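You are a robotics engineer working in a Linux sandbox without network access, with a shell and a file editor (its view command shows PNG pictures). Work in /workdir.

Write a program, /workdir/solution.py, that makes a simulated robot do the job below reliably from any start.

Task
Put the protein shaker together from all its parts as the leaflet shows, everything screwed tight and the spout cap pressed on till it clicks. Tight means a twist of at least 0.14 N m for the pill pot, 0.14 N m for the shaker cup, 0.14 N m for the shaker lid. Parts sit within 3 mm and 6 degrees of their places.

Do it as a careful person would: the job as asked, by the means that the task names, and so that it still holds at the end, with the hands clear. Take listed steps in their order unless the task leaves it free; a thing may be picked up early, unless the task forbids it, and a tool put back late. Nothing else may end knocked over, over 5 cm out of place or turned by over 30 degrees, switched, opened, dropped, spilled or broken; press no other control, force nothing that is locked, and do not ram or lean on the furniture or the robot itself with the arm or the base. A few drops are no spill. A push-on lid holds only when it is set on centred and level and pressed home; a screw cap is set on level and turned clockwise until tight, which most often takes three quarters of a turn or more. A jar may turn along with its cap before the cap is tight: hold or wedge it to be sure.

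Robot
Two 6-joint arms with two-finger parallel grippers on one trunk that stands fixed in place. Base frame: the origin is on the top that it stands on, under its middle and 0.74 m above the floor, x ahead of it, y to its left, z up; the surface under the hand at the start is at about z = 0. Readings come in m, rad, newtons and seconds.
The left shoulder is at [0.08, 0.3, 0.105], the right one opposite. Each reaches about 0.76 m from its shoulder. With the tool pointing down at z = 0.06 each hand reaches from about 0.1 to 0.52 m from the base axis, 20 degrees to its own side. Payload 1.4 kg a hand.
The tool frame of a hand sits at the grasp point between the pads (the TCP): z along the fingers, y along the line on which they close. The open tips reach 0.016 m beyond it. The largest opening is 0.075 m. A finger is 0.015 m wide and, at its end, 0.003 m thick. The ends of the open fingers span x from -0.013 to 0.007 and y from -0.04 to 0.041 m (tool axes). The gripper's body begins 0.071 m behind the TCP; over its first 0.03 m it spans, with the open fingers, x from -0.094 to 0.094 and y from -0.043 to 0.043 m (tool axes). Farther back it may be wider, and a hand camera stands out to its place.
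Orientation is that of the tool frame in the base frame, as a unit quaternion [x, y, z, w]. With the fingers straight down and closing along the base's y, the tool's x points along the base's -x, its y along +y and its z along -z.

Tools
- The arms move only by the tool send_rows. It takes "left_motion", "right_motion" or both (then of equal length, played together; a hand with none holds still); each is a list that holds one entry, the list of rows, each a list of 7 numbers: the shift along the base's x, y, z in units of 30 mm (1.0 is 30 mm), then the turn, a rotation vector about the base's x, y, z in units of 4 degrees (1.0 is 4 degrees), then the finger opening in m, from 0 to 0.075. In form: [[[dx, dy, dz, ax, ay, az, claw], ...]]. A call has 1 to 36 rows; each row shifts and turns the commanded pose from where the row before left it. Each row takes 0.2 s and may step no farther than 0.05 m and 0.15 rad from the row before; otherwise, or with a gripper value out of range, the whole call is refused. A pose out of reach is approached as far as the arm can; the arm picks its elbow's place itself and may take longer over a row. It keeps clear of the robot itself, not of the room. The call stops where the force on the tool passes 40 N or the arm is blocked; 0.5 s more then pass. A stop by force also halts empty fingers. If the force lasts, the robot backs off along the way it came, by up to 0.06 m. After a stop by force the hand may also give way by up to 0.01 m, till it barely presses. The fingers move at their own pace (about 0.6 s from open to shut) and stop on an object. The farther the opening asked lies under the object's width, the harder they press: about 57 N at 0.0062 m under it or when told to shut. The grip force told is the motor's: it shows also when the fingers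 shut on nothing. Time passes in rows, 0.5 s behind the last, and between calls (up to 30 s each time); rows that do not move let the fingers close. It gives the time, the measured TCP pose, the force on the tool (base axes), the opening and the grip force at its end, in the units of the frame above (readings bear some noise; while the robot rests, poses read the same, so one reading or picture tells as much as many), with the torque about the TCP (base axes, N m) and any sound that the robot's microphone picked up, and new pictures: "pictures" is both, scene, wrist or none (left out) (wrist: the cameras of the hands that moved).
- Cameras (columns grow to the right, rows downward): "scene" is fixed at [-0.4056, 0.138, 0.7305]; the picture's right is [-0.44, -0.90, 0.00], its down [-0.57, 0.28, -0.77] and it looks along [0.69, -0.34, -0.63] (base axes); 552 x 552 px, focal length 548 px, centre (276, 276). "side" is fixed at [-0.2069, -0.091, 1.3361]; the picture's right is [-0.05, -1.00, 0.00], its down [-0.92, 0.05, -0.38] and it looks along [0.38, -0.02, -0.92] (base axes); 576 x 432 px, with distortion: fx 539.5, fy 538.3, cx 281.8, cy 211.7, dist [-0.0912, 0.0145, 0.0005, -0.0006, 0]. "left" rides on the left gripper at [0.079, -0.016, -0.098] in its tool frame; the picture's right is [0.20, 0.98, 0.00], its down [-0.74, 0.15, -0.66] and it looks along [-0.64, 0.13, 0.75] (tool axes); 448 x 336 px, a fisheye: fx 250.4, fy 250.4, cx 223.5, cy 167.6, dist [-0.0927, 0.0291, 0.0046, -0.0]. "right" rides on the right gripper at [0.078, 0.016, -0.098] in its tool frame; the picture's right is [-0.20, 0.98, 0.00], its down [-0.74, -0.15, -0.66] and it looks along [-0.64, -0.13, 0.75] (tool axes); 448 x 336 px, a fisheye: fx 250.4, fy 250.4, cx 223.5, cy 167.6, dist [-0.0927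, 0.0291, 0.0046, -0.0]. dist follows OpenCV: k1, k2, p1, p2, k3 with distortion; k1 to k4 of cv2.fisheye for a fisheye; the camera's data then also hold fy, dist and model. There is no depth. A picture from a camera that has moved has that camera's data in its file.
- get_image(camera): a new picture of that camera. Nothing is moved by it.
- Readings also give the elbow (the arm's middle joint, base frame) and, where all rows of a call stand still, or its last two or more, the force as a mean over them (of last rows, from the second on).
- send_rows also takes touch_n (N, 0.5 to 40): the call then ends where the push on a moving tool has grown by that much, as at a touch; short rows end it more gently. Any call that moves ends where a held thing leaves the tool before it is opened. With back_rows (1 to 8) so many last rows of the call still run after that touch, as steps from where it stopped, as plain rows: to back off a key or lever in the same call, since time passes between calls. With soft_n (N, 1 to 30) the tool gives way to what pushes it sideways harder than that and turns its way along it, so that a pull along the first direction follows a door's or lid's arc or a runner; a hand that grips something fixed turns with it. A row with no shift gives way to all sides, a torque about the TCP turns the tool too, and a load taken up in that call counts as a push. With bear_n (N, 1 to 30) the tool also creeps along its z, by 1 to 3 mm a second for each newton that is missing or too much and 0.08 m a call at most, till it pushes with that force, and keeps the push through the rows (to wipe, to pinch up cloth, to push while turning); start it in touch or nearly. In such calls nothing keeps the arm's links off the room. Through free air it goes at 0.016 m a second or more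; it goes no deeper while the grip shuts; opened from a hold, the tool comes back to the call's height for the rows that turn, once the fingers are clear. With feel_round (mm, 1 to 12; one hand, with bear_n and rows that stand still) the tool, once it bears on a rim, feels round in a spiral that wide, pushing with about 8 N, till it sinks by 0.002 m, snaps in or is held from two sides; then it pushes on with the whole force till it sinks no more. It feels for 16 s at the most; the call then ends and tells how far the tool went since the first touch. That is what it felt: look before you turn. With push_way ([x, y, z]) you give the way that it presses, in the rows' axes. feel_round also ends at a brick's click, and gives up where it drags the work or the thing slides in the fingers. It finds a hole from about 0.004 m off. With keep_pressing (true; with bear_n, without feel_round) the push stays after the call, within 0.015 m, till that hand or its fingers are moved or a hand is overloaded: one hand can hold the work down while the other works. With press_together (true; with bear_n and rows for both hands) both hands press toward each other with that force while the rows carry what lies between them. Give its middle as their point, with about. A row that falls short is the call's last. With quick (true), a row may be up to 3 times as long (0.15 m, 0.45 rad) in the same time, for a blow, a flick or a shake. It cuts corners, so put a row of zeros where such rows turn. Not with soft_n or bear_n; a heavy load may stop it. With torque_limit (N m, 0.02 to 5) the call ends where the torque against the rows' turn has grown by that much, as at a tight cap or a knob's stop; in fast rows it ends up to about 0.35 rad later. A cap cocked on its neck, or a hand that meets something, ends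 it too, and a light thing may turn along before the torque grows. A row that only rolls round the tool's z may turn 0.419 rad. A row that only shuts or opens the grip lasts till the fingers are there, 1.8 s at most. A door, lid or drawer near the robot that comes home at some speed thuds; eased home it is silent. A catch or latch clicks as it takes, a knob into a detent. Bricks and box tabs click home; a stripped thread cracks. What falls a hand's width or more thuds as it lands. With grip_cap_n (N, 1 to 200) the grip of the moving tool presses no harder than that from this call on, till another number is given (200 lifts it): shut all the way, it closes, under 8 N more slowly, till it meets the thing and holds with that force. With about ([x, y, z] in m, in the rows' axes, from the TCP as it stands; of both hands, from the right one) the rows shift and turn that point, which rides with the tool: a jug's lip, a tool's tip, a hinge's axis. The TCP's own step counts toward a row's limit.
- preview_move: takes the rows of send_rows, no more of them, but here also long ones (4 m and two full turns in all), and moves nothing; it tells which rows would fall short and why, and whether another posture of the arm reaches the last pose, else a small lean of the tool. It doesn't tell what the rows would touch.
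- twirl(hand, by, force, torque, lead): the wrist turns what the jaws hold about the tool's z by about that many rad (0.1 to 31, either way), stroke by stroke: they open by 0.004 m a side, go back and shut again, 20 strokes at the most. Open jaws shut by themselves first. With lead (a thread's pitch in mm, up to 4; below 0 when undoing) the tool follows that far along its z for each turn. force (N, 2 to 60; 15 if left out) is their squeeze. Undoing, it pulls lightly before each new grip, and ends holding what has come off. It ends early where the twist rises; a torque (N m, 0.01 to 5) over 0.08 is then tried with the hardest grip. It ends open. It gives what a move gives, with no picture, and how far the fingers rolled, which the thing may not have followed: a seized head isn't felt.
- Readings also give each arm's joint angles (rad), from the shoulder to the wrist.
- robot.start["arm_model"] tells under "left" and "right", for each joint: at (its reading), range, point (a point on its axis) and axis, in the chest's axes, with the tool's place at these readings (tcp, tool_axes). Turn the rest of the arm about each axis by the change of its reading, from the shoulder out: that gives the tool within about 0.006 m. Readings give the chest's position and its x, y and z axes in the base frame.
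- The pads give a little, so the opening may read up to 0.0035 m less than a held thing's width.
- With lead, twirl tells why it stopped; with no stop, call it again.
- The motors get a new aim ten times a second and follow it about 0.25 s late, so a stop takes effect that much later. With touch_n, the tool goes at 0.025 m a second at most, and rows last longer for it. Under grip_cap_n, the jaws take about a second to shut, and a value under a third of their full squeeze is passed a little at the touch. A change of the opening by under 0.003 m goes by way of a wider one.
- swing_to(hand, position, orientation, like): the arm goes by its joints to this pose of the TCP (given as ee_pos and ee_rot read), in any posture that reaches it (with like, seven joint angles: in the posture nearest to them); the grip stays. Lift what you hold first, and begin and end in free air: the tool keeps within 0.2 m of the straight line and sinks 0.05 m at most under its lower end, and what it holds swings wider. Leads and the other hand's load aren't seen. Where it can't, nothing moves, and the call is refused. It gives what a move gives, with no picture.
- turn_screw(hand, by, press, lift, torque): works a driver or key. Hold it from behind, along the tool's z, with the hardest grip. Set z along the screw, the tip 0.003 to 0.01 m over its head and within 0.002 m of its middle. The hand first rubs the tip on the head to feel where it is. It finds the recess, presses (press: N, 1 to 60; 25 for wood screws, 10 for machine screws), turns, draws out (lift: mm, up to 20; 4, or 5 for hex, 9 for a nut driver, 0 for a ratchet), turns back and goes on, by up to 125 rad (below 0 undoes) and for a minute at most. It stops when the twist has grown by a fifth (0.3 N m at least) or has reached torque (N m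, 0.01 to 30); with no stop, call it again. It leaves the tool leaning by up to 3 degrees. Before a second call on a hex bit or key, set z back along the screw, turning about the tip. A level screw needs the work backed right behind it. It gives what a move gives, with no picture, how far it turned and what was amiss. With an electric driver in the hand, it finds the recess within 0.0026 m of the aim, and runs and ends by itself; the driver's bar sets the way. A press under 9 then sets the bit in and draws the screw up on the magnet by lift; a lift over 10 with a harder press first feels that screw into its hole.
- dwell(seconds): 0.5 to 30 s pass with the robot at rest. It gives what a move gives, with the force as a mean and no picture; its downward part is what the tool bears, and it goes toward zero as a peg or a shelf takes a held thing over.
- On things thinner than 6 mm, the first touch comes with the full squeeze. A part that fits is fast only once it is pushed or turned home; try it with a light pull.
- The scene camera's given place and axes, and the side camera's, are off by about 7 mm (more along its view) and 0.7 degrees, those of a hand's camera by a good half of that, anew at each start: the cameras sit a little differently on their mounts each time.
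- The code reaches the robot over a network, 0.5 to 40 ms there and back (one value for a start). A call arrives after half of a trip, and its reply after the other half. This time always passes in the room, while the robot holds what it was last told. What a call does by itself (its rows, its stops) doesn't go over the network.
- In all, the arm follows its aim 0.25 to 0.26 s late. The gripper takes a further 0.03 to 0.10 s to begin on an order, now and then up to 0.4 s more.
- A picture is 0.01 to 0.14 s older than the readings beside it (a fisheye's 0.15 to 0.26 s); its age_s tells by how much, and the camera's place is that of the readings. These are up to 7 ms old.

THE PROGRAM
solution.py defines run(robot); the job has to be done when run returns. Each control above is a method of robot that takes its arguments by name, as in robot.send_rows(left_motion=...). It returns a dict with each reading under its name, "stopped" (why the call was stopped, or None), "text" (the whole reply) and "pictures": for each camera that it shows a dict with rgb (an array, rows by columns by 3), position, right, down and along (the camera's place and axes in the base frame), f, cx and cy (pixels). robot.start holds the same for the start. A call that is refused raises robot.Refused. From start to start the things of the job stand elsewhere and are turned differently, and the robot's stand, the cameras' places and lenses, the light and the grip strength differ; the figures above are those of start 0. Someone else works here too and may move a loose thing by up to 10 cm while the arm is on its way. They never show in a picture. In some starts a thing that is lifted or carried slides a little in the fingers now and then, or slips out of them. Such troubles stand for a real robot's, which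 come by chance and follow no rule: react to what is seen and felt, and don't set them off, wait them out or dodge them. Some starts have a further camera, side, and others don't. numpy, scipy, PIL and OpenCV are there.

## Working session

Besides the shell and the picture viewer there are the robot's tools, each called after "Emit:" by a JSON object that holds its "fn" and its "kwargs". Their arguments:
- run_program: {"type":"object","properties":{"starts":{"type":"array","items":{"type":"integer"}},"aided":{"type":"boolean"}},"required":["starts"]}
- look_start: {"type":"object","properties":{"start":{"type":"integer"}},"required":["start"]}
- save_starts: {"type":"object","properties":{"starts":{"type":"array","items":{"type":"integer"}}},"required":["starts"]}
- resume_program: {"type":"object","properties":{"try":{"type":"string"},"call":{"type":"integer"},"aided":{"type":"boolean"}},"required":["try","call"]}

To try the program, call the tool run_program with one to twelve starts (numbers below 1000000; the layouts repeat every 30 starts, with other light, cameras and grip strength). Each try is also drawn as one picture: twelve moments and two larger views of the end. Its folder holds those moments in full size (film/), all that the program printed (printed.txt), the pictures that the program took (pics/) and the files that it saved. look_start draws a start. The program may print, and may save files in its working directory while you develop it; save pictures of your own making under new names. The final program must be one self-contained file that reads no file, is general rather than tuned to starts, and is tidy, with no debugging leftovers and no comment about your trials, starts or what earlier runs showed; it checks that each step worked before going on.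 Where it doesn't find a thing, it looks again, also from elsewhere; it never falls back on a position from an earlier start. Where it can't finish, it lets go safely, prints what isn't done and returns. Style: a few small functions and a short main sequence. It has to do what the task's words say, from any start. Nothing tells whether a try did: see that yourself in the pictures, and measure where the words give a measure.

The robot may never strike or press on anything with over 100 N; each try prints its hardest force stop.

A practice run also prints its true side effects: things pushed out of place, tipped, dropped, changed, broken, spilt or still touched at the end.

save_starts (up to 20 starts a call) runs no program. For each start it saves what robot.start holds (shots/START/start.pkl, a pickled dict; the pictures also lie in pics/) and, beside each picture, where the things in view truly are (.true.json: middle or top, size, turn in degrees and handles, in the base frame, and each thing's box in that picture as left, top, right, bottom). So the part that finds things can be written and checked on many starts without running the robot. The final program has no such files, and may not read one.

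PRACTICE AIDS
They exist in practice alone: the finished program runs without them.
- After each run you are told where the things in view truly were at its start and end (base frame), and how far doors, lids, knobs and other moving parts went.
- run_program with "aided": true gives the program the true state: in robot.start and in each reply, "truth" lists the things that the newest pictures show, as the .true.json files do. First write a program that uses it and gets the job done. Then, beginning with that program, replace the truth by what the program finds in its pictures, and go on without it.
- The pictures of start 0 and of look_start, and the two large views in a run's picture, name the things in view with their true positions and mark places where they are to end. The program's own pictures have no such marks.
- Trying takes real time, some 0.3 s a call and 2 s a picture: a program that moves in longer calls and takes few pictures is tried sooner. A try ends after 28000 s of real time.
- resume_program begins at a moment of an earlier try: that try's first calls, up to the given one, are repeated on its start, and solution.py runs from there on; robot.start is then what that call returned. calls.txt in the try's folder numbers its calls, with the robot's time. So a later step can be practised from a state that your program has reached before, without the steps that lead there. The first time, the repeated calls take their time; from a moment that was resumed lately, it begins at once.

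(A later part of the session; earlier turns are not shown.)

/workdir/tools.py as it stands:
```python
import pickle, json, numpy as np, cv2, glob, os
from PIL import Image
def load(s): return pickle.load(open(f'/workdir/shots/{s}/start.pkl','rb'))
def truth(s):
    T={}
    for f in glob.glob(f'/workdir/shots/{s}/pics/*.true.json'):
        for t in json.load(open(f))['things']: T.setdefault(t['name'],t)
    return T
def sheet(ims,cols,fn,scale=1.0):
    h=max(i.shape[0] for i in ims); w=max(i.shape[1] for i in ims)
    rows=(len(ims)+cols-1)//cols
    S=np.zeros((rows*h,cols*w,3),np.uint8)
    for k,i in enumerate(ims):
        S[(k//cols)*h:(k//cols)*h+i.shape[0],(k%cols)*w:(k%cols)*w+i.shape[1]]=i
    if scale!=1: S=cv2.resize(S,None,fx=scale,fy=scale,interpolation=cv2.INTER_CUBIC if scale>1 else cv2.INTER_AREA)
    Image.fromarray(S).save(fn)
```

View /workdir/runs/003_start0/film.png

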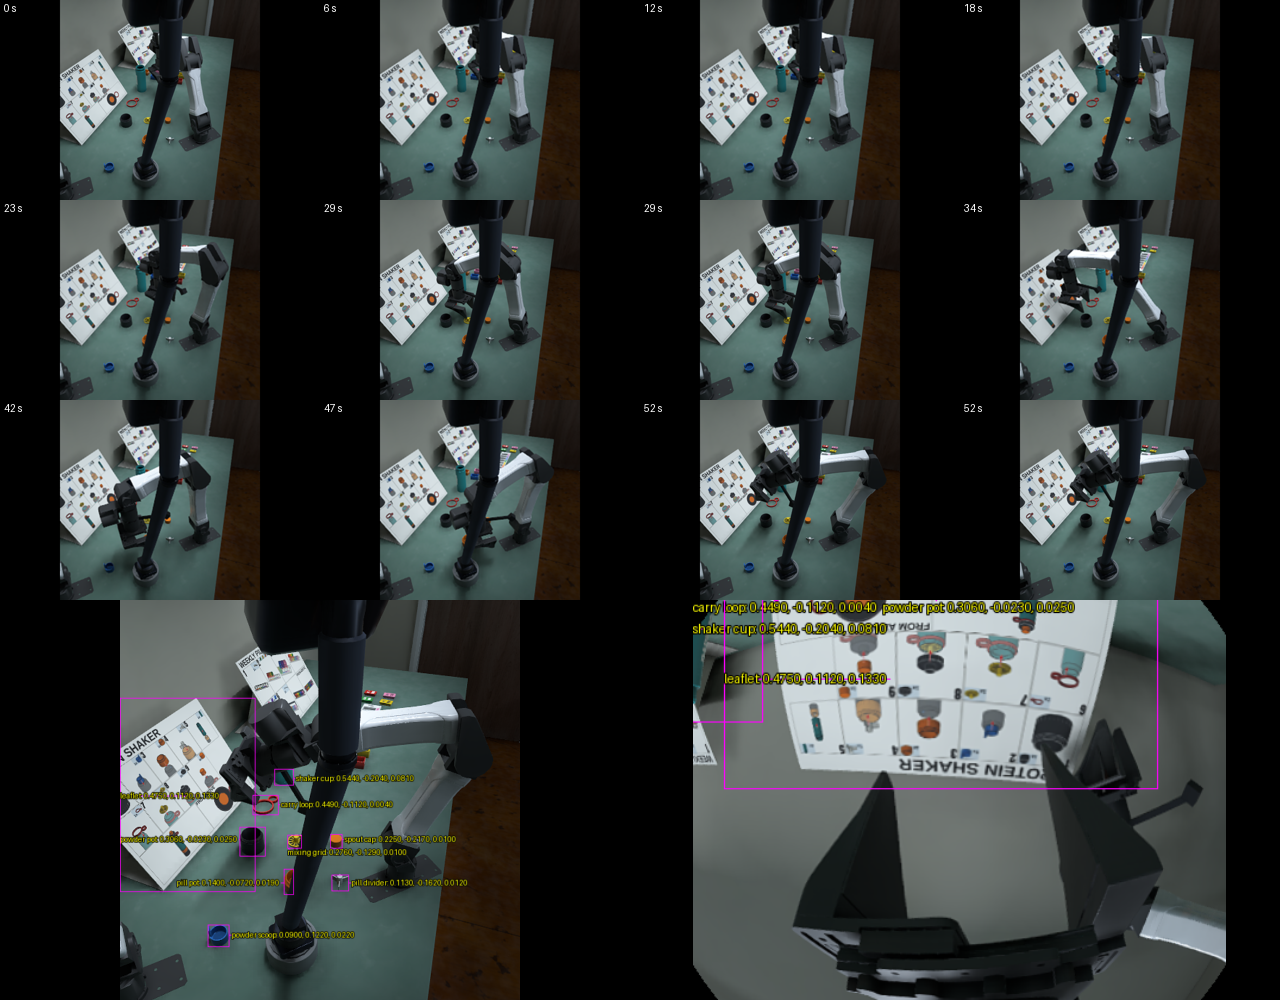

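```bash
cd /workdir; python3 -c "
from tools import *
ims=[np.array(Image.open(f'runs/003_start0/pics/{n:03d}_right.png').convert('RGB')) for n in (21,25,28,31,35,42)]
sheet(ims,3,'v/a.png',1.4)
"
```

```text
(no output)
```

View /workdir/v/a.png

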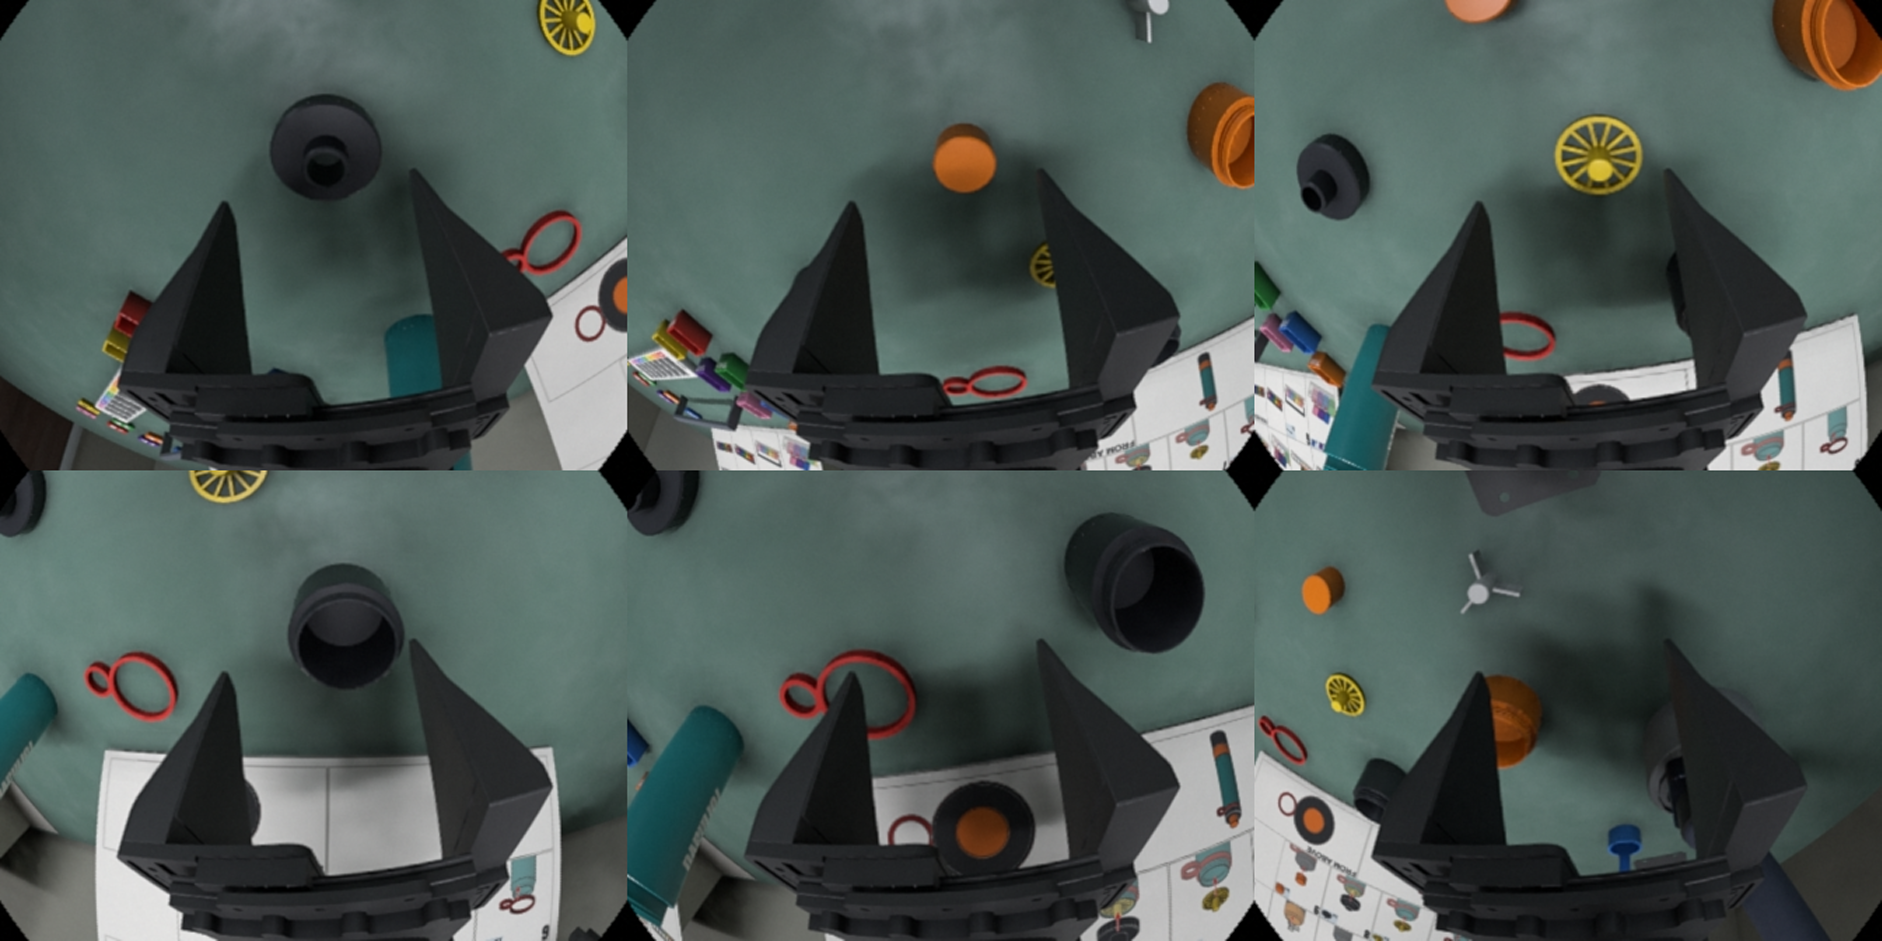

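```bash
cd /workdir; cat > kin.py <<'E'
import numpy as np
from scipy.spatial.transform import Rotation as Rot
def rx(a): c,s=np.cos(a),np.sin(a); return np.array([[1,0,0],[0,c,-s],[0,s,c]])
def ry(a): c,s=np.cos(a),np.sin(a); return np.array([[c,0,s],[0,1,0],[-s,0,c]])
def rz(a): c,s=np.cos(a),np.sin(a); return np.array([[c,-s,0],[s,c,0],[0,0,1]])
def fk(q,side):
    # q: yaw, shoulder, elbow, pitch, wristyaw, roll  (geometric signs)
    R=rz(q[0]); p=np.array([0.06,0.3*side,0.105])+R@[0.02,0,0]
    R=R@ry(q[1]); e=p+R@[0,0,0.264]
    R=R@ry(q[2]); w=e+R@[-0.06,0,0.245]
    R=R@ry(q[3]); W=w+R@[0,0,0.0738]
    R=R@rx(q[4])@rz(q[5]); t=W+R@[0.044,0,0.1668]
    return t,R,e
E
python3 -c "
import pickle
from kin import *
from tools import load
L=pickle.load(open('runs/003_start0/log.pkl','rb'))
for r in L:
    x=[l for l in r['text'].split('\n') if not l.startswith(('left','right_','chest','time','right joints'))]
    if x: print(r['time'],x)
print([l for l in L[-12]['text'].split('\n') if l.startswith('right')])
for r,h,sd in [(L[i],'right',-1) for i in (0,20,30,-2,-1)]+[(load(s),'left',1) for s in (0,2,6,12,25)]+[(load(21),'right',-1)]:
    a=r[h+'_joint angles']
    for s5,s6 in ((1,1),(-1,1),(1,-1),(-1,-1)):
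        q=[-sd*a[0],a[1],a[3],a[4],s5*(a[5]-np.pi/2),s6*a[6]]
        t,R,e=fk(q,sd); Q=Rot.from_quat(r[h+'_ee_rot'])
        ang=np.degrees((Rot.from_matrix(R)*Q.inv()).magnitude())
        if ang<0.4: print(h,a,s5,s6,np.round((t-r[h+'_ee_pos'])*1e3,1),round(ang,2))
"
```

```text
35.9 ['right hand out of reach, approached as far as the arm can: row 4 (row 4: joint 4 at its end (1 is at the shoulder); short by 0.028 m and 0.052 rad)']
42.4 ["right hand out of reach, approached as far as the arm can: row 1 (row 1: the arm would meet the robot's body; short by 0.004 m and 0.0 rad)"]
['right_ee_pos: [0.3064, -0.0221, 0.119]', 'right_ee_rot: [-0.408, 0.913, 0.003, 0.002]', 'right_force: [-4.4, -2.8, -1.7]', 'right_mean force: [-3.36, -2.76, -1.13]', 'right_ft_torque: [0.02, -0.02, -0.01]', 'right_width: 0.075', 'right_grasp_force: 0.1', 'right_joint angles: [0.843, 0.578, 0.0, 1.101, 1.457, 1.567, 0.005]', 'right_elbow: [0.169, -0.1771, 0.3259]', "right joints allow a turn about the tool's z of: [2.094, -2.094]"]
right [0.003, 0.429, 0.0, 1.346, 1.361, 1.567, 0.009] 1 1 [-0.2 -0.4 -0.3] 0.03
right [0.466, -0.162, 0.0, 1.993, 1.314, 1.571, 0.005] 1 1 [ 0.5 -0.1 -0.5] 0.1
right [0.466, -0.162, 0.0, 1.993, 1.314, 1.571, 0.005] -1 1 [ 0.5 -0.  -0.5] 0.11
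right [1.518, 0.161, 0.0, 1.677, 1.3, 1.567, 0.089] 1 1 [ 0.1 -0.  -0.7] 0.14
right [1.518, 0.161, 0.0, 1.677, 1.3, 1.567, 0.089] -1 1 [ 1.4 -0.1 -0.7] 0.39
right [1.019, -0.37, 0.0, 1.831, 0.997, 1.723, -0.012] 1 1 [ 0.   0.1 -0.5] 0.07
right [1.15, -0.403, 0.0, 2.058, 0.391, 1.939, -0.007] 1 1 [ 0.2  0.4 -0.1] 0.13
left [0.007, -0.363, 0.0, 1.932, 1.073, 1.569, 0.01] 1 -1 [-0.   0.5 -0.9] 0.22
left [0.007, -0.363, 0.0, 1.932, 1.073, 1.569, 0.01] -1 -1 [-0.  -0.1 -0.9] 0.13
left [0.178, -0.169, 0.0, 1.29, 1.52, 1.531, 0.183] -1 -1 [ 0.1 -0.1 -1. ] 0.13
left [0.199, 0.066, 0.0, 1.74, 1.335, 1.564, 0.194] -1 -1 [-0.1  0.1 -0.4] 0.1
left [0.211, 0.431, 0.0, 1.26, 1.45, 1.564, 0.206] -1 -1 [-0.1 -0.1 -0.5] 0.09
left [-1.084, 0.37, 0.0, 1.445, 1.323, 1.578, -1.08] -1 -1 [ 0.1 -0.1 -0.4] 0.11
right [-1.03, 0.023, 0.0, 1.782, 1.342, 1.574, -1.028] 1 1 [-0.3  0.2 -0.8] 0.21
```

```bash
cd /workdir
cat > exp_core.py <<'E'
import numpy as np, pickle, re
from scipy.spatial.transform import Rotation as Rot
np.set_printoptions(precision=4,suppress=True,linewidth=200)
def rx(a): c,s=np.cos(a),np.sin(a); return np.array([[1,0,0],[0,c,-s],[0,s,c]])
def ry(a): c,s=np.cos(a),np.sin(a); return np.array([[c,0,s],[0,1,0],[-s,0,c]])
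def rz(a): c,s=np.cos(a),np.sin(a); return np.array([[c,-s,0],[s,c,0],[0,0,1]])
def ori(az,tilt): return rz(np.radians(az))@ry(np.radians(180-tilt))
LOG=[]
class Arm:
    def __init__(s,robot,h):
        s.robot=robot;s.h=h;s.r=robot.start;s.w=s.r[h+'_width'];s.sync();s.side=1 if h=='left' else -1
    def meas(s): return np.array(s.r[s.h+'_ee_pos']),Rot.from_quat(s.r[s.h+'_ee_rot']).as_matrix()
    def sync(s): s.p,s.R=s.meas()
    def az(s,c): return np.degrees(np.arctan2(c[1]-0.3*s.side,c[0]-0.06))
    def note(s,r,tag=''):
        s.r=r; LOG.append(r); q,Q=s.meas(); h=s.h
        x=[l for l in r['text'].split('\n') if not l.startswith(('left','right_','chest','time','right joints','truth'))]
        print(f"#{len(LOG)} {tag} t{r['time']} p",q,'e',np.round((q-s.p)*1e3,1),np.round(np.degrees(Rot.from_matrix(Q@s.R.T).as_rotvec()),1),'F',r[h+'_force'],r[h+'_ft_torque'],'w',r[h+'_width'],r[h+'_grasp_force'],*x)
    def rows(s,rows,tag='',**kw):
        r=s.robot.send_rows(**{s.h+'_motion':[rows]},**kw); s.note(r,tag)
        if r['stopped'] or 'out of reach' in r['text']: s.sync()
        return r
    def go(s,p=None,R=None,w=None,step=0.03,astep=0.12,hold=0,tag='',**kw):
        p=s.p if p is None else np.array(p,float); R=s.R if R is None else R
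        if w is not None: s.w=w
        d=p-s.p; rv=Rot.from_matrix(R@s.R.T).as_rotvec()
        n=int(max(1,np.ceil(np.linalg.norm(d)/step),np.ceil(np.linalg.norm(rv)/astep)))
        rows=[list(d/n/0.03)+list(np.degrees(rv)/n/4)+[s.w]]*n+[[0]*6+[s.w]]*hold
        s.p,s.R=p,R
        return s.rows(rows,tag,**kw)
    def grip(s,w,**kw):
        s.w=w; return s.rows([[0]*6+[w]],'grip',**kw)
def tr(r): return {t['name']:t for t in r['truth']}
def show(r,*names):
    T=tr(r); print('      ',' | '.join(f"{n} {T[n]['centre']} yaw {T[n]['yaw']} tilt {T[n]['tilt']} z {T[n]['foot_top_z']}" for n in names if n in T)); return T
def save():
    pickle.dump(LOG,open('log.pkl','wb'))
E
cat > e.py <<'E'
def run(robot):
    A=Arm(robot,'right'); T=tr(robot.start)
    P=np.array(T['powder pot']['centre']); c=np.array(T['pill pot']['centre'])
    N=('powder pot','pill pot')
    A.go([c[0],c[1],0.11],ori(A.az(c),0))
    A.go([c[0],c[1],0.065],pictures='wrist')
    A.go([c[0],c[1],0.022],step=0.015,pictures='wrist')
    show(A.grip(0.0,pictures='wrist'),*N)
    A.go([c[0],c[1],0.09])
    r=A.go([P[0],P[1],0.085],ori(A.az(P)+50,0),pictures='wrist')
    for k in range(2):
        T=show(r,*N); d=P-T['pill pot']['centre']; d[2]=0.055-T['pill pot']['foot_top_z'][0]
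        r=A.go(A.p+d,pictures='wrist')
    show(r,*N)
    for k in range(6):
        r=A.go(A.p-[0,0,0.003],pictures='wrist'); show(r,*N)
    for j in range(4):
        for k in range(4):
            r=A.go(R=rz(np.radians(-30))@A.R,pictures='wrist',tag='turn'); show(r,*N)
        show(A.grip(0.075,pictures='wrist'),*N)
        A.go(R=rz(np.radians(120))@A.R)
        show(A.grip(0.0,pictures='wrist'),*N)
    A.grip(0.075)
    A.go(A.p+[0,0,0.06],pictures='wrist')
    save()
E
cat exp_core.py e.py > solution.py
```

```text
(no output)
```

Emit:
{"fn": "run_program", "kwargs": {"starts": [4], "aided": true}}

```text
start 4: the program ran to its end; ended at 67 s after 44 calls; force stops 0; side effects: none; picture: runs/004_start4/film.png
truly, at the start (base frame, m): powder pot middle [0.359, -0.123, 0.025], turned -166.0 degrees; powder scoop middle [0.441, -0.208, 0.022], turned 38.0 degrees; pill divider middle [0.087, -0.089, 0.012], turned 60.0 degrees; carry loop middle [0.513, -0.154, 0.004], turned -172.0 degrees; mixing grid middle [0.276, -0.175, 0.01], turned -145.0 degrees; pill pot middle [0.292, -0.041, 0.019], turned 173.0 degrees; shaker cup middle [0.252, -0.427, 0.081], turned -76.0 degrees; shaker lid middle [0.405, -0.288, 0.016], turned -116.0 degrees; spout cap middle [0.185, -0.096, 0.01], turned 129.0 degrees; red day pod middle [0.544, -0.482, 0.014], turned -41.0 degrees; green day pod middle [0.602, -0.424, 0.014], turned -48.0 degrees; blue day pod middle [0.66, -0.366, 0.014], turned -39.0 degrees; leaflet middle [0.522, 0.083, 0.133], turned -45.0 degrees; yellow day pod middle [0.593, -0.531, 0.014], turned -43.0 degrees; purple day pod middle [0.651, -0.473, 0.014], turned -47.0 degrees; pink day pod middle [0.709, -0.415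, 0.014], turned -42.0 degrees
truly, at the end (base frame, m): powder pot middle [0.338, -0.153, 0.025], turned -122.0 degrees; powder scoop middle [0.441, -0.208, 0.022], turned 38.0 degrees; pill divider middle [0.087, -0.089, 0.012], turned 60.0 degrees; carry loop middle [0.513, -0.154, 0.004], turned -172.0 degrees; mixing grid middle [0.276, -0.175, 0.01], turned -145.0 degrees; pill pot middle [0.338, -0.153, 0.063], turned 128.0 degrees; shaker cup middle [0.252, -0.427, 0.081], turned -76.0 degrees; shaker lid middle [0.405, -0.288, 0.016], turned -116.0 degrees; spout cap middle [0.185, -0.096, 0.01], turned 129.0 degrees; leaflet middle [0.522, 0.083, 0.133], turned -45.0 degrees; blue day pod middle [0.66, -0.366, 0.014], turned -39.0 degrees; green day pod middle [0.602, -0.424, 0.014], turned -48.0 degrees; red day pod middle [0.544, -0.482, 0.014], turned -41.0 degrees; orange day pod middle [0.742, -0.332, 0.014], turned -50.0 degrees
w -35.0 tilt 0 z [0.0, 0.049] | pill pot [0.349, -0.117, 0.063] yaw -145.0 tilt 0 z [0.044, 0.082]
#34  t51.1 p [ 0.3571 -0.1205  0.0576] e [-0.9  0.5 -1.4] [-0.1  0.2 -0. ] F [3.4, 3.7, 0.2] [0.01, 0.05, -0.03] w 0.0748 0.1
#35 grip t52.7 p [ 0.3572 -0.1206  0.0583] e [-0.8  0.4 -0.7] [-0.1  0.3  0.1] F [-2.6, -1.5, 0.0] [-0.02, 0.0, 0.05] w 0.0528 56.8
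       powder pot [0.359, -0.135, 0.025] yaw -19.0 tilt 0 z [0.0, 0.049] | pill pot [0.359, -0.135, 0.063] yaw -129.0 tilt 0 z [0.044, 0.082]
#36 turn t54.3 p [ 0.3591 -0.12    0.0589] e [ 1.1  1.  -0.1] [ 0.4 -0.2  0.6] F [3.5, 2.4, 1.4] [-0.02, 0.08, 0.03] w 0.0528 57.3
       powder pot [0.352, -0.132, 0.025] yaw -48.0 tilt 1 z [0.0, 0.05] | pill pot [0.351, -0.132, 0.063] yaw -158.0 tilt 1 z [0.044, 0.083]
#37 turn t55.8 p [ 0.3582 -0.1206  0.059 ] e [0.2 0.4 0. ] [ 0.  -0.1  0.5] F [-1.6, -0.7, -0.3] [0.02, 0.02, 0.02] w 0.0528 56.9
       powder pot [0.345, -0.127, 0.025] yaw -78.0 tilt 1 z [0.0, 0.05] | pill pot [0.344, -0.127, 0.063] yaw 172.0 tilt 1 z [0.044, 0.083]
#38 turn t57.3 p [ 0.3568 -0.122   0.0585] e [-1.2 -1.  -0.5] [-0.3  0.6  0.9] F [-2.4, -1.4, 0.8] [0.04, -0.03, 0.02] w 0.0528 56.6
       powder pot [0.34, -0.122, 0.025] yaw -108.0 tilt 1 z [0.0, 0.05] | pill pot [0.34, -0.121, 0.063] yaw 142.0 tilt 1 z [0.044, 0.083]
#39 turn t58.8 p [ 0.3566 -0.1211  0.0587] e [-1.4 -0.1 -0.3] [-0.2  0.8  0.9] F [3.4, 1.6, 2.3] [0.05, 0.02, 0.02] w 0.0528 56.9
       powder pot [0.341, -0.112, 0.025] yaw -138.0 tilt 1 z [0.0, 0.05] | pill pot [0.34, -0.112, 0.063] yaw 113.0 tilt 1 z [0.044, 0.083]
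#40 grip t59.8 p [ 0.3579 -0.1205  0.0592] e [-0.1  0.5  0.2] [0.  0.1 0.7] F [-2.8, -0.8, -0.1] [0.04, 0.02, -0.01] w 0.0748 0.0
       powder pot [0.343, -0.111, 0.025] yaw -136.0 tilt 0 z [0.0, 0.049] | pill pot [0.343, -0.111, 0.063] yaw 115.0 tilt 0 z [0.044, 0.082]
#41  t63.9 p [ 0.3568 -0.1209  0.0582] e [-1.2  0.1 -0.8] [-0.1  0.1 -0. ] F [-0.6, -0.3, -0.2] [0.02, 0.01, -0.02] w 0.0748 0.1
#42 grip t65.0 p [ 0.3585 -0.1208  0.0591] e [0.5 0.2 0.1] [0.1 0.1 0.2] F [0.6, -0.1, 0.0] [-0.04, -0.02, -0.02] w 0.0 43.8
       powder pot [0.338, -0.153, 0.025] yaw -122.0 tilt 0 z [0.0, 0.049] | pill pot [0.338, -0.153, 0.063] yaw 128.0 tilt 0 z [0.044, 0.082]
#43 grip t66.3 p [ 0.3586 -0.1207  0.0591] e [0.6 0.3 0.1] [0.1 0.1 0.3] F [0.4, -0.4, 0.1] [-0.01, -0.03, -0.01] w 0.075 0.0
#44  t67.2 p [ 0.3587 -0.1198  0.1199] e [0.7 1.2 0.9] [0.1 0.1 0.3] F [-0.5, -0.9, -2.2] [-0.01, -0.03, 0.05] w 0.075 0.0
```

```bash
cd /workdir; head -52 runs/004_start4/printed.txt | cut -c1-190
```

```text
#1  t2.5 p [ 0.2939 -0.0398  0.1097] e [ 1.9  1.2 -0.3] [ 0.3 -0.2 -0.1] F [-2.2, -2.8, -1.1] [0.04, -0.03, -0.01] w 0.075 0.1
#2  t3.5 p [ 0.2925 -0.0397  0.0666] e [0.5 1.3 1.6] [ 0.3 -0.   0. ] F [0.6, 0.9, 2.0] [-0.01, 0.04, -0.01] w 0.075 0.1
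#3  t4.6 p [ 0.2914 -0.0398  0.0229] e [-0.6  1.2  0.9] [ 0.3 -0.   0. ] F [0.2, -0.3, 1.2] [-0.02, 0.0, 0.01] w 0.075 0.0
#4 grip t6.0 p [ 0.2917 -0.0404  0.0222] e [-0.3  0.6  0.2] [ 0.  -0.1  0. ] F [1.2, 0.8, 2.0] [-0.05, -0.02, -0.03] w 0.0566 57.0
       powder pot [0.359, -0.123, 0.025] yaw -166.0 tilt 0 z [0.0, 0.049] | pill pot [0.294, -0.042, 0.019] yaw 173.0 tilt 0 z [0.0, 0.038]
#5  t7.2 p [ 0.2918 -0.0417  0.0889] e [-0.2 -0.7 -1.1] [-0.  0.  0.] F [0.0, 1.0, -2.4] [0.05, 0.01, -0.03] w 0.0566 57.0
#6  t8.7 p [ 0.3571 -0.1236  0.0839] e [-1.9 -0.6 -1.1] [-0.   0.  -0.1] F [2.1, 2.6, 1.0] [-0.04, 0.03, 0.0] w 0.0566 57.0
       powder pot [0.359, -0.123, 0.025] yaw -166.0 tilt 0 z [0.0, 0.049] | pill pot [0.36, -0.124, 0.082] yaw -155.0 tilt 1 z [0.062, 0.101]
#7  t9.4 p [ 0.357  -0.1242  0.078 ] e [-1.  -2.2 -0. ] [-0.  -0.2 -0.1] F [1.9, 1.9, 1.2] [-0.02, 0.02, -0.03] w 0.0566 56.5
       powder pot [0.359, -0.123, 0.025] yaw -166.0 tilt 0 z [0.0, 0.049] | pill pot [0.359, -0.124, 0.076] yaw -155.0 tilt 0 z [0.056, 0.095]
#8  t10.1 p [ 0.3584 -0.1216  0.077 ] e [ 0.4 -0.6 -0. ] [-0.  -0.2 -0. ] F [-3.3, -3.8, -2.4] [0.02, 0.02, 0.01] w 0.0566 56.8
       powder pot [0.359, -0.123, 0.025] yaw -166.0 tilt 0 z [0.0, 0.049] | pill pot [0.362, -0.122, 0.075] yaw -155.0 tilt 0 z [0.056, 0.094]
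#9  t10.9 p [ 0.3585 -0.1218  0.0752] e [ 0.5 -0.8  1.2] [ 0.1 -0.1 -0. ] F [-0.1, -0.2, 1.4] [-0.05, 0.03, -0.01] w 0.0566 57.2
       powder pot [0.359, -0.123, 0.025] yaw -166.0 tilt 0 z [0.0, 0.049] | pill pot [0.362, -0.122, 0.074] yaw -155.0 tilt 0 z [0.054, 0.093]
#10  t11.6 p [ 0.3586 -0.1211  0.0726] e [ 0.6 -0.1  1.6] [ 0.1 -0.1 -0. ] F [-0.1, -0.4, 1.2] [-0.03, 0.03, 0.04] w 0.0566 56.7
       powder pot [0.359, -0.123, 0.025] yaw -166.0 tilt 0 z [0.0, 0.049] | pill pot [0.362, -0.122, 0.071] yaw -155.0 tilt 0 z [0.051, 0.09]
#11  t12.3 p [ 0.3585 -0.1213  0.0698] e [ 0.5 -0.3  1.8] [-0.  -0.2 -0. ] F [-0.3, 0.1, 1.1] [-0.01, 0.04, 0.0] w 0.0566 56.8
       powder pot [0.359, -0.123, 0.025] yaw -166.0 tilt 0 z [0.0, 0.049] | pill pot [0.361, -0.122, 0.068] yaw -155.0 tilt 0 z [0.049, 0.087]
#12  t13.0 p [ 0.3573 -0.1223  0.0689] e [-0.7 -1.3  3.9] [-0.3  0.  -0. ] F [2.5, 2.7, 10.2] [0.01, 0.22, 0.05] w 0.0566 56.3
       powder pot [0.359, -0.124, 0.025] yaw -166.0 tilt 2 z [0.0, 0.051] | pill pot [0.36, -0.122, 0.068] yaw -154.0 tilt 1 z [0.048, 0.087]
#13  t13.8 p [ 0.3557 -0.1239  0.0664] e [-2.3 -2.9  4.4] [-0.6  0.2 -0. ] F [0.4, -0.1, 0.4] [-0.03, 0.04, 0.04] w 0.0566 57.3
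       powder pot [0.358, -0.124, 0.025] yaw -166.0 tilt 0 z [0.0, 0.049] | pill pot [0.358, -0.123, 0.065] yaw -154.0 tilt 1 z [0.045, 0.085]
#14  t14.5 p [ 0.356  -0.1235  0.0648] e [-2.  -2.5  5.8] [-0.6  0.1  0. ] F [2.4, 2.1, 13.0] [0.29, -0.05, 0.06] w 0.0566 57.2
       powder pot [0.358, -0.123, 0.025] yaw -166.0 tilt 1 z [0.0, 0.05] | pill pot [0.359, -0.123, 0.064] yaw -154.0 tilt 1 z [0.044, 0.084]
#15 turn t16.0 p [ 0.3569 -0.1229  0.0644] e [-1.1 -1.9  5.4] [-0.5  0.2  0.5] F [-1.8, -0.6, 10.0] [0.2, -0.1, 0.1] w 0.0566 56.8
       powder pot [0.358, -0.124, 0.025] yaw -167.0 tilt 0 z [0.0, 0.049] | pill pot [0.358, -0.123, 0.063] yaw 176.0 tilt 0 z [0.044, 0.083]
#16 turn t17.5 p [ 0.3576 -0.1228  0.0645] e [-0.4 -1.8  5.5] [-0.2 -0.2  0.6] F [3.8, 1.9, 13.7] [-0.19, 0.14, 0.07] w 0.0566 56.6
       powder pot [0.358, -0.124, 0.025] yaw -167.0 tilt 0 z [0.0, 0.049] | pill pot [0.357, -0.124, 0.063] yaw 146.0 tilt 1 z [0.044, 0.083]
#17 turn t19.1 p [ 0.3579 -0.1227  0.0645] e [-0.1 -1.7  5.5] [ 0.1 -0.1  0.4] F [4.0, 1.1, 13.9] [-0.26, 0.16, 0.08] w 0.0566 56.9
       powder pot [0.357, -0.124, 0.025] yaw -167.0 tilt 1 z [0.0, 0.05] | pill pot [0.357, -0.124, 0.063] yaw 116.0 tilt 1 z [0.044, 0.083]
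#18 turn t20.6 p [ 0.3577 -0.1223  0.0644] e [-0.3 -1.3  5.4] [-0.1 -0.2  0.2] F [4.3, -0.1, 13.9] [-0.3, 0.24, 0.05] w 0.0566 56.8
       powder pot [0.356, -0.123, 0.025] yaw -166.0 tilt 1 z [0.0, 0.05] | pill pot [0.355, -0.123, 0.063] yaw 86.0 tilt 1 z [0.043, 0.083]
#19 grip t21.5 p [ 0.3582 -0.1222  0.0611] e [ 0.2 -1.2  2.1] [-0.1 -0.2  0.2] F [0.4, 0.4, 1.8] [-0.05, 0.03, 0.0] w 0.0746 0.1
       powder pot [0.357, -0.124, 0.025] yaw -166.0 tilt 0 z [0.0, 0.049] | pill pot [0.357, -0.124, 0.063] yaw 84.0 tilt 0 z [0.044, 0.082]
#20  t25.7 p [ 0.3575 -0.1212  0.0583] e [-0.5 -0.2 -0.7] [-0.2  0.3 -0.3] F [4.4, 1.9, 0.0] [-0.06, 0.02, -0.05] w 0.0746 0.1
#21 grip t27.1 p [ 0.3582 -0.1211  0.0592] e [ 0.2 -0.1  0.2] [-0.2  0.  -0. ] F [-2.0, -1.3, -0.4] [0.02, -0.02, 0.03] w 0.057 56.6
       powder pot [0.361, -0.124, 0.025] yaw -166.0 tilt 0 z [0.0, 0.05] | pill pot [0.361, -0.124, 0.063] yaw 85.0 tilt 0 z [0.044, 0.083]
#22 turn t28.7 p [ 0.3582 -0.1211  0.0597] e [ 0.2 -0.1  0.7] [ 0.3 -0.3  0.5] F [2.0, 1.7, 0.6] [0.0, 0.03, 0.05] w 0.057 56.8
       powder pot [0.358, -0.123, 0.025] yaw 165.0 tilt 1 z [0.0, 0.051] | pill pot [0.358, -0.123, 0.064] yaw 55.0 tilt 1 z [0.044, 0.083]
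#23 turn t30.2 p [ 0.3585 -0.121   0.0594] e [0.5 0.  0.4] [ 0.2 -0.2  0.8] F [4.0, 2.1, 0.7] [-0.03, 0.03, 0.05] w 0.057 57.0
       powder pot [0.356, -0.123, 0.025] yaw 135.0 tilt 1 z [0.0, 0.05] | pill pot [0.355, -0.123, 0.063] yaw 26.0 tilt 1 z [0.044, 0.083]
#24 turn t31.7 p [ 0.3566 -0.122   0.0591] e [-1.4 -1.   0.1] [-0.2  0.5  0.4] F [2.0, 0.0, 0.7] [0.0, 0.04, 0.08] w 0.057 56.5
       powder pot [0.352, -0.123, 0.025] yaw 105.0 tilt 1 z [0.0, 0.05] | pill pot [0.352, -0.122, 0.063] yaw -5.0 tilt 1 z [0.044, 0.083]
#25 turn t33.3 p [ 0.3558 -0.1206  0.0591] e [-2.2  0.4  0.1] [-0.2  0.7  0.8] F [-0.7, 0.2, 0.8] [0.0, 0.03, 0.03] w 0.057 57.1
       powder pot [0.35, -0.119, 0.025] yaw 75.0 tilt 1 z [0.0, 0.05] | pill pot [0.35, -0.118, 0.063] yaw -34.0 tilt 1 z [0.044, 0.083]
#26 grip t34.2 p [ 0.3572 -0.1205  0.0591] e [-0.8  0.5  0.1] [-0.1  0.4  0.7] F [3.4, 1.9, 0.8] [0.01, 0.04, -0.02] w 0.075 0.0
       powder pot [0.351, -0.119, 0.025] yaw 75.0 tilt 0 z [0.0, 0.049] | pill pot [0.351, -0.119, 0.063] yaw -34.0 tilt 0 z [0.044, 0.082]
#27  t38.3 p [ 0.3577 -0.1208  0.0585] e [-0.3  0.2 -0.5] [-0.3  0.3 -0.3] F [4.9, 2.0, 1.0] [-0.02, 0.01, 0.0] w 0.075 0.0
#28 grip t39.8 p [ 0.3586 -0.12    0.0594] e [0.6 1.  0.4] [ 0.   0.2 -0. ] F [-1.5, -2.8, -0.5] [0.0, 0.0, 0.02] w 0.0568 57.1
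       powder pot [0.361, -0.125, 0.026] yaw 84.0 tilt 0 z [0.001, 0.051] | pill pot [0.361, -0.125, 0.064] yaw -25.0 tilt 0 z [0.045, 0.083]
#29 turn t41.3 p [ 0.3581 -0.1188  0.059 ] e [0.1 2.2 0. ] [-0.  -0.3  0.6] F [-4.4, -2.0, -0.6] [0.01, -0.04, 0.05] w 0.0568 57.0
       powder pot [0.357, -0.122, 0.025] yaw 55.0 tilt 1 z [0.0, 0.051] | pill pot [0.357, -0.122, 0.063] yaw -55.0 tilt 1 z [0.044, 0.083]
```

```bash
cd /workdir; cat > e.py <<'E'
def run(robot):
    A=Arm(robot,'right'); T=tr(robot.start)
    N=('powder pot','pill pot')
    A.R=rz(np.radians(120))@A.R if False else A.R
    off=np.array([0.0,0.002,0.0])
    def sh(r):
        T=tr(r); a,b=T[N[0]],T[N[1]]
        print('      pot',a['centre'],a['yaw'],a['tilt'],'rel',(b['yaw']-a['yaw'])%360,b['foot_top_z'],b['tilt'],'meanF',r.get('right_mean force')); return T
    R0=ori(A.az([0.358,-0.123])+50,0)
    for F in (12,12,12,20,30):
        A.go([A.p[0],A.p[1],0.058],R0,w=0.075,astep=0.3)
        T=sh(A.go(pictures='wrist'))
        c=np.array(T[N[1]]['centre']); A.go([c[0]-0.002,c[1]+0.001,0.058])
        sh(A.grip(0.0,pictures='wrist'))
        A.go(A.p-[0,0,F/2400],step=0.004)
        for k in range(4):
            sh(A.go(R=rz(np.radians(-30))@A.R,pictures='wrist',tag='turn',hold=2))
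        A.go(A.p+[0,0,F/2400])
        A.grip(0.075)
    A.go(A.p+[0,0,0.06],pictures='wrist')
    save()
E
cat exp_core.py e.py > solution.py
```

```text
(no output)
```

Emit:
{"fn": "resume_program", "kwargs": {"try": "004_start4", "call": 19, "aided": true}}

```text
start 4: the program ran to its end; ended at 98 s after 56 calls; force stops 0; side effects: none; picture: runs/005_start4/film.png
truly, at the start (base frame, m): powder pot middle [0.359, -0.123, 0.025], turned -166.0 degrees; powder scoop middle [0.441, -0.208, 0.022], turned 38.0 degrees; pill divider middle [0.087, -0.089, 0.012], turned 60.0 degrees; carry loop middle [0.513, -0.154, 0.004], turned -172.0 degrees; mixing grid middle [0.276, -0.175, 0.01], turned -145.0 degrees; pill pot middle [0.292, -0.041, 0.019], turned 173.0 degrees; shaker cup middle [0.252, -0.427, 0.081], turned -76.0 degrees; shaker lid middle [0.405, -0.288, 0.016], turned -116.0 degrees; spout cap middle [0.185, -0.096, 0.01], turned 129.0 degrees; red day pod middle [0.544, -0.482, 0.014], turned -41.0 degrees; green day pod middle [0.602, -0.424, 0.014], turned -48.0 degrees; blue day pod middle [0.66, -0.366, 0.014], turned -39.0 degrees; leaflet middle [0.522, 0.083, 0.133], turned -45.0 degrees; yellow day pod middle [0.593, -0.531, 0.014], turned -43.0 degrees; purple day pod middle [0.651, -0.473, 0.014], turned -47.0 degrees; pink day pod middle [0.709, -0.415, 0.014], turned -42.0 degrees
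truly, at the end (base frame, m): powder pot middle [0.316, -0.118, 0.025], turned 1.0 degrees; powder scoop middle [0.441, -0.208, 0.022], turned 38.0 degrees; pill divider middle [0.087, -0.089, 0.012], turned 60.0 degrees; carry loop middle [0.513, -0.154, 0.004], turned -172.0 degrees; mixing grid middle [0.276, -0.175, 0.01], turned -145.0 degrees; pill pot middle [0.316, -0.118, 0.063], turned -110.0 degrees; shaker cup middle [0.252, -0.427, 0.081], turned -76.0 degrees; shaker lid middle [0.405, -0.288, 0.016], turned -116.0 degrees; spout cap middle [0.185, -0.096, 0.01], turned 129.0 degrees; leaflet middle [0.522, 0.083, 0.133], turned -45.0 degrees; green day pod middle [0.602, -0.424, 0.014], turned -48.0 degrees; blue day pod middle [0.66, -0.366, 0.014], turned -39.0 degrees; red day pod middle [0.544, -0.482, 0.014], turned -41.0 degrees
.0, 14.8] [-0.03, -0.1, 0.06] w 0.0568 56.3
      pot [0.315, -0.117, 0.024] 116.0 0 rel 250.0 [0.043, 0.082] 0 meanF [1.18, 0.36, 14.82]
#43  t81.1 p [ 0.3254 -0.1195  0.057 ] e [-3.6  1.5 -1. ] [0.1 0.9 0.3] F [-4.1, -2.3, 0.6] [0.05, 0.07, 0.06] w 0.0568 56.9
#44 grip t82.0 p [ 0.3269 -0.1196  0.0565] e [-2.1  1.4 -1.5] [0.2 0.9 0.2] F [-2.8, -1.5, -0.8] [0.0, 0.05, 0.03] w 0.0748 0.0
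#45  t84.0 p [ 0.3281 -0.119   0.0555] e [-0.9  2.  -2.5] [-0.3  0.3 -0.6] F [3.0, 2.1, 0.4] [-0.03, 0.06, -0.02] w 0.0748 0.1
#46  t84.8 p [ 0.3281 -0.1194  0.0553] e [-0.9  1.6 -2.7] [-0.5  0.2 -0.5] F [2.2, 1.4, 1.0] [-0.01, 0.04, -0.04] w 0.0748 0.1
      pot [0.323, -0.122, 0.025] 120.0 0 rel 249.0 [0.044, 0.082] 0 meanF [3.13, 1.93, 0.41]
#47  t85.5 p [ 0.3209 -0.1197  0.0559] e [-0.1  1.3 -2.1] [-0.4  0.1 -0. ] F [2.2, 1.3, 0.9] [0.02, -0.01, 0.01] w 0.0748 0.1
#48 grip t86.9 p [ 0.3216 -0.119   0.056 ] e [ 0.6  2.  -2. ] [-0.3  0.  -0.2] F [0.0, -0.3, -0.2] [0.0, 0.0, -0.03] w 0.0565 56.4
      pot [0.325, -0.121, 0.025] 120.0 0 rel 249.0 [0.044, 0.082] 0 meanF [0.29, 0.19, -0.03]
#49  t88.2 p [ 0.3211 -0.1201  0.053 ] e [0.1 0.9 7.5] [-0.4 -0.5 -0.1] F [0.9, 2.0, 24.2] [0.12, 0.5, -0.04] w 0.0565 56.8
#50 turn t90.2 p [ 0.3141 -0.1264  0.0532] e [-6.9 -5.4  7.7] [-1.7  1.4  1.1] F [1.2, -0.1, 22.1] [0.31, 0.1, 0.07] w 0.0565 56.6
      pot [0.315, -0.129, 0.024] 92.0 0 rel 249.0 [0.043, 0.082] 0 meanF [0.66, 0.02, 21.59]
#51 turn t92.1 p [ 0.3084 -0.1249  0.0536] e [-12.6  -3.9   8.1] [-1.   3.   0.5] F [0.0, 2.0, 19.4] [-0.03, -0.18, 0.12] w 0.0565 56.7
      pot [0.306, -0.127, 0.024] 61.0 0 rel 249.0 [0.043, 0.082] 0 meanF [0.63, 0.52, 18.56]
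#52 turn t94.0 p [ 0.3077 -0.1226  0.0534] e [-13.3  -1.6   7.9] [0.  3.2 1.1] F [1.8, -0.4, 20.6] [-0.04, -0.14, 0.1] w 0.0565 56.6
      pot [0.304, -0.123, 0.024] 32.0 0 rel 249.0 [0.043, 0.082] 0 meanF [1.05, 0.04, 20.41]
#53 turn t95.9 p [ 0.3089 -0.1173  0.0536] e [-12.1   3.7   8.1] [1.5 3.1 0.9] F [0.6, -1.0, 18.5] [-0.03, -0.22, 0.08] w 0.0565 57.0
      pot [0.304, -0.116, 0.024] 2.0 0 rel 249.0 [0.043, 0.082] 0 meanF [-0.08, -0.59, 17.34]
#54  t96.7 p [ 0.3183 -0.1197  0.0574] e [-2.7  1.3 -0.6] [-0.   1.   0.1] F [-2.5, -0.5, -2.2] [0.05, 0.02, 0.0] w 0.0565 56.4
#55 grip t97.6 p [ 0.3194 -0.1205  0.0572] e [-1.6  0.5 -0.8] [0.  0.7 0.1] F [-1.4, -0.4, -1.2] [0.0, 0.06, 0.02] w 0.0745 0.0
#56  t98.5 p [ 0.3213 -0.1194  0.1148] e [ 0.3  1.6 -3.2] [0.1 0.6 0. ] F [0.5, 0.4, -1.9] [0.05, -0.04, 0.03] w 0.0745 0.0
```

```bash
cd /workdir; grep -A1 turn runs/005_start4/printed.txt | grep -v '^--' | paste - - | sed -e 's/ w 0.*pot/ pot/' -e 's/ p \[[^]]*\]//' | cut -c1-200 | head -16
```

```text
#6 turn t29.2 e [-3.5 -1.1  1.8] [-0.8  0.8  0.4] F [-3.5, -1.3, 4.6] [0.13, 0.02, 0.06] pot [0.351, -0.127, 0.025] 165.0 0 rel 250.0 [0.044, 0.082] 0 meanF [-1.35, -0.28, 6.04]
#7 turn t31.1 e [-5.7 -0.7  1.7] [-0.5  1.3  0.3] F [2.9, 2.1, 7.8] [0.08, -0.02, 0.04] pot [0.346, -0.125, 0.024] 135.0 0 rel 250.0 [0.043, 0.082] 0 meanF [1.52, 1.8, 6.88]
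#8 turn t33.0 e [-4.   0.7  1.9] [0.1 1.4 0.8] F [2.5, 1.8, 6.4] [-0.06, 0.0, 0.03] pot [0.346, -0.122, 0.024] 105.0 0 rel 251.0 [0.044, 0.082] 0 meanF [2.85, 1.9, 6.71]
#9 turn t35.0 e [-4.2  3.5  1.8] [0.7 1.6 0.4] F [2.0, 1.3, 6.0] [-0.05, -0.04, 0.02] pot [0.345, -0.117, 0.024] 75.0 0 rel 250.0 [0.044, 0.082] 0 meanF [1.35, 1.28, 5.84]
#17 turn t44.2 e [-1.7  1.3  1.6] [-0.   0.6  0.4] F [-3.3, 0.0, 5.4] [0.02, -0.05, 0.0] pot [0.342, -0.129, 0.024] 81.0 0 rel 250.0 [0.044, 0.082] 0 meanF [-2.91, -0.61, 4.66]
#18 turn t46.2 e [-2.1  0.6  1.8] [0.  0.6 0.6] F [-1.9, -0.9, 4.6] [0.09, -0.02, 0.05] pot [0.339, -0.129, 0.024] 51.0 0 rel 251.0 [0.044, 0.082] 0 meanF [1.34, 0.46, 6.51]
#19 turn t48.1 e [-1.9  1.   1.6] [0.1 0.9 0.6] F [2.0, 2.0, 9.0] [-0.04, -0.09, 0.07] pot [0.337, -0.127, 0.024] 22.0 0 rel 250.0 [0.044, 0.082] 0 meanF [2.18, 1.19, 9.39]
#20 turn t50.0 e [-1.5  1.5  1.7] [0.3 0.6 0.4] F [2.4, 0.9, 7.4] [-0.1, 0.08, 0.09] pot [0.338, -0.124, 0.024] -9.0 0 rel 250.0 [0.044, 0.082] 0 meanF [3.06, 0.67, 7.57]
#28 turn t59.3 e [-4.8 -0.9  1.9] [-0.6  1.1  0.1] F [-3.1, -1.0, 7.0] [0.01, -0.09, 0.06] pot [0.332, -0.127, 0.025] -36.0 0 rel 250.0 [0.044, 0.082] 0 meanF [-3.81, -0.94, 6.41]
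#29 turn t61.3 e [-4.6  0.5  2. ] [-0.3  1.2  0.4] F [0.5, 0.8, 7.7] [0.02, -0.01, 0.02] pot [0.329, -0.125, 0.024] -66.0 0 rel 250.0 [0.044, 0.082] 0 meanF [0.16, 0.42, 7.57]
#30 turn t63.2 e [-4.9  1.   2. ] [0.1 1.1 0.6] F [3.6, 1.1, 9.5] [0.0, 0.08, 0.03] pot [0.327, -0.123, 0.024] -96.0 0 rel 250.0 [0.043, 0.082] 0 meanF [1.93, 0.68, 8.19]
#31 turn t65.1 e [-3.1  2.   2.2] [0.7 1.2 0.6] F [2.6, 1.7, 6.8] [-0.1, 0.06, 0.03] pot [0.328, -0.12, 0.024] -126.0 0 rel 250.0 [0.044, 0.082] 0 meanF [2.49, 1.92, 6.77]
#39 turn t74.6 e [-5.8 -4.4  5.2] [-1.5  1.2  0.7] F [-1.4, -0.8, 12.2] [0.14, 0.05, 0.08] pot [0.324, -0.127, 0.024] -154.0 0 rel 250.0 [0.043, 0.082] 0 meanF [-2.56, -1.15, 13.56]
#40 turn t76.5 e [-9.5 -3.8  5.5] [-1.1  2.   1. ] F [1.5, 1.9, 13.6] [0.02, 0.01, 0.13] pot [0.318, -0.126, 0.024] 176.0 0 rel 250.0 [0.043, 0.082] 0 meanF [1.33, 1.86, 14.41]
#41 turn t78.5 e [-9.6 -0.7  5.3] [-0.1  2.7  0.6] F [-1.2, -0.8, 12.1] [-0.05, -0.15, 0.08] pot [0.315, -0.122, 0.024] 146.0 0 rel 250.0 [0.043, 0.082] 0 meanF [-1.22, 0.15, 12.62]
#42 turn t80.4 e [-9.4  2.6  5. ] [1.  2.4 0.9] F [0.6, 0.0, 14.8] [-0.03, -0.1, 0.06] pot [0.315, -0.117, 0.024] 116.0 0 rel 250.0 [0.043, 0.082] 0 meanF [1.18, 0.36, 14.82]
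```

```bash
cd /workdir; cat > e.py <<'E'
def run(robot):
    A=Arm(robot,'right'); T=tr(robot.start)
    N=('powder pot','pill pot')
    def sh(r):
        T=tr(r); a,b=T[N[0]],T[N[1]]
        print('      pot',a['centre'],a['yaw'],a['tilt'],'rel',(b['yaw']-a['yaw'])%360,b['centre'][2],b['foot_top_z'],b['tilt']); return T
    for k in range(4):
        sh(A.go(R=rz(np.radians(-12))@A.R,pictures='wrist',tag='turn'))
    A.go(A.p+[0,0,0.005]); A.grip(0.075); A.go(R=rz(np.radians(170))@A.R,astep=0.3); sh(A.grip(0,pictures='wrist'))
    for F in (10,20,30):
        for k in range(2):
            sh(A.go(R=rz(np.radians(-25))@A.R,pictures='wrist',tag='turn',bear_n=F,astep=0.06))
    A.grip(0.075)
    A.go(A.p+[0,0,0.06],pictures='wrist')
    save()
E
cat exp_core.py e.py > solution.py
```

```text
(no output)
```

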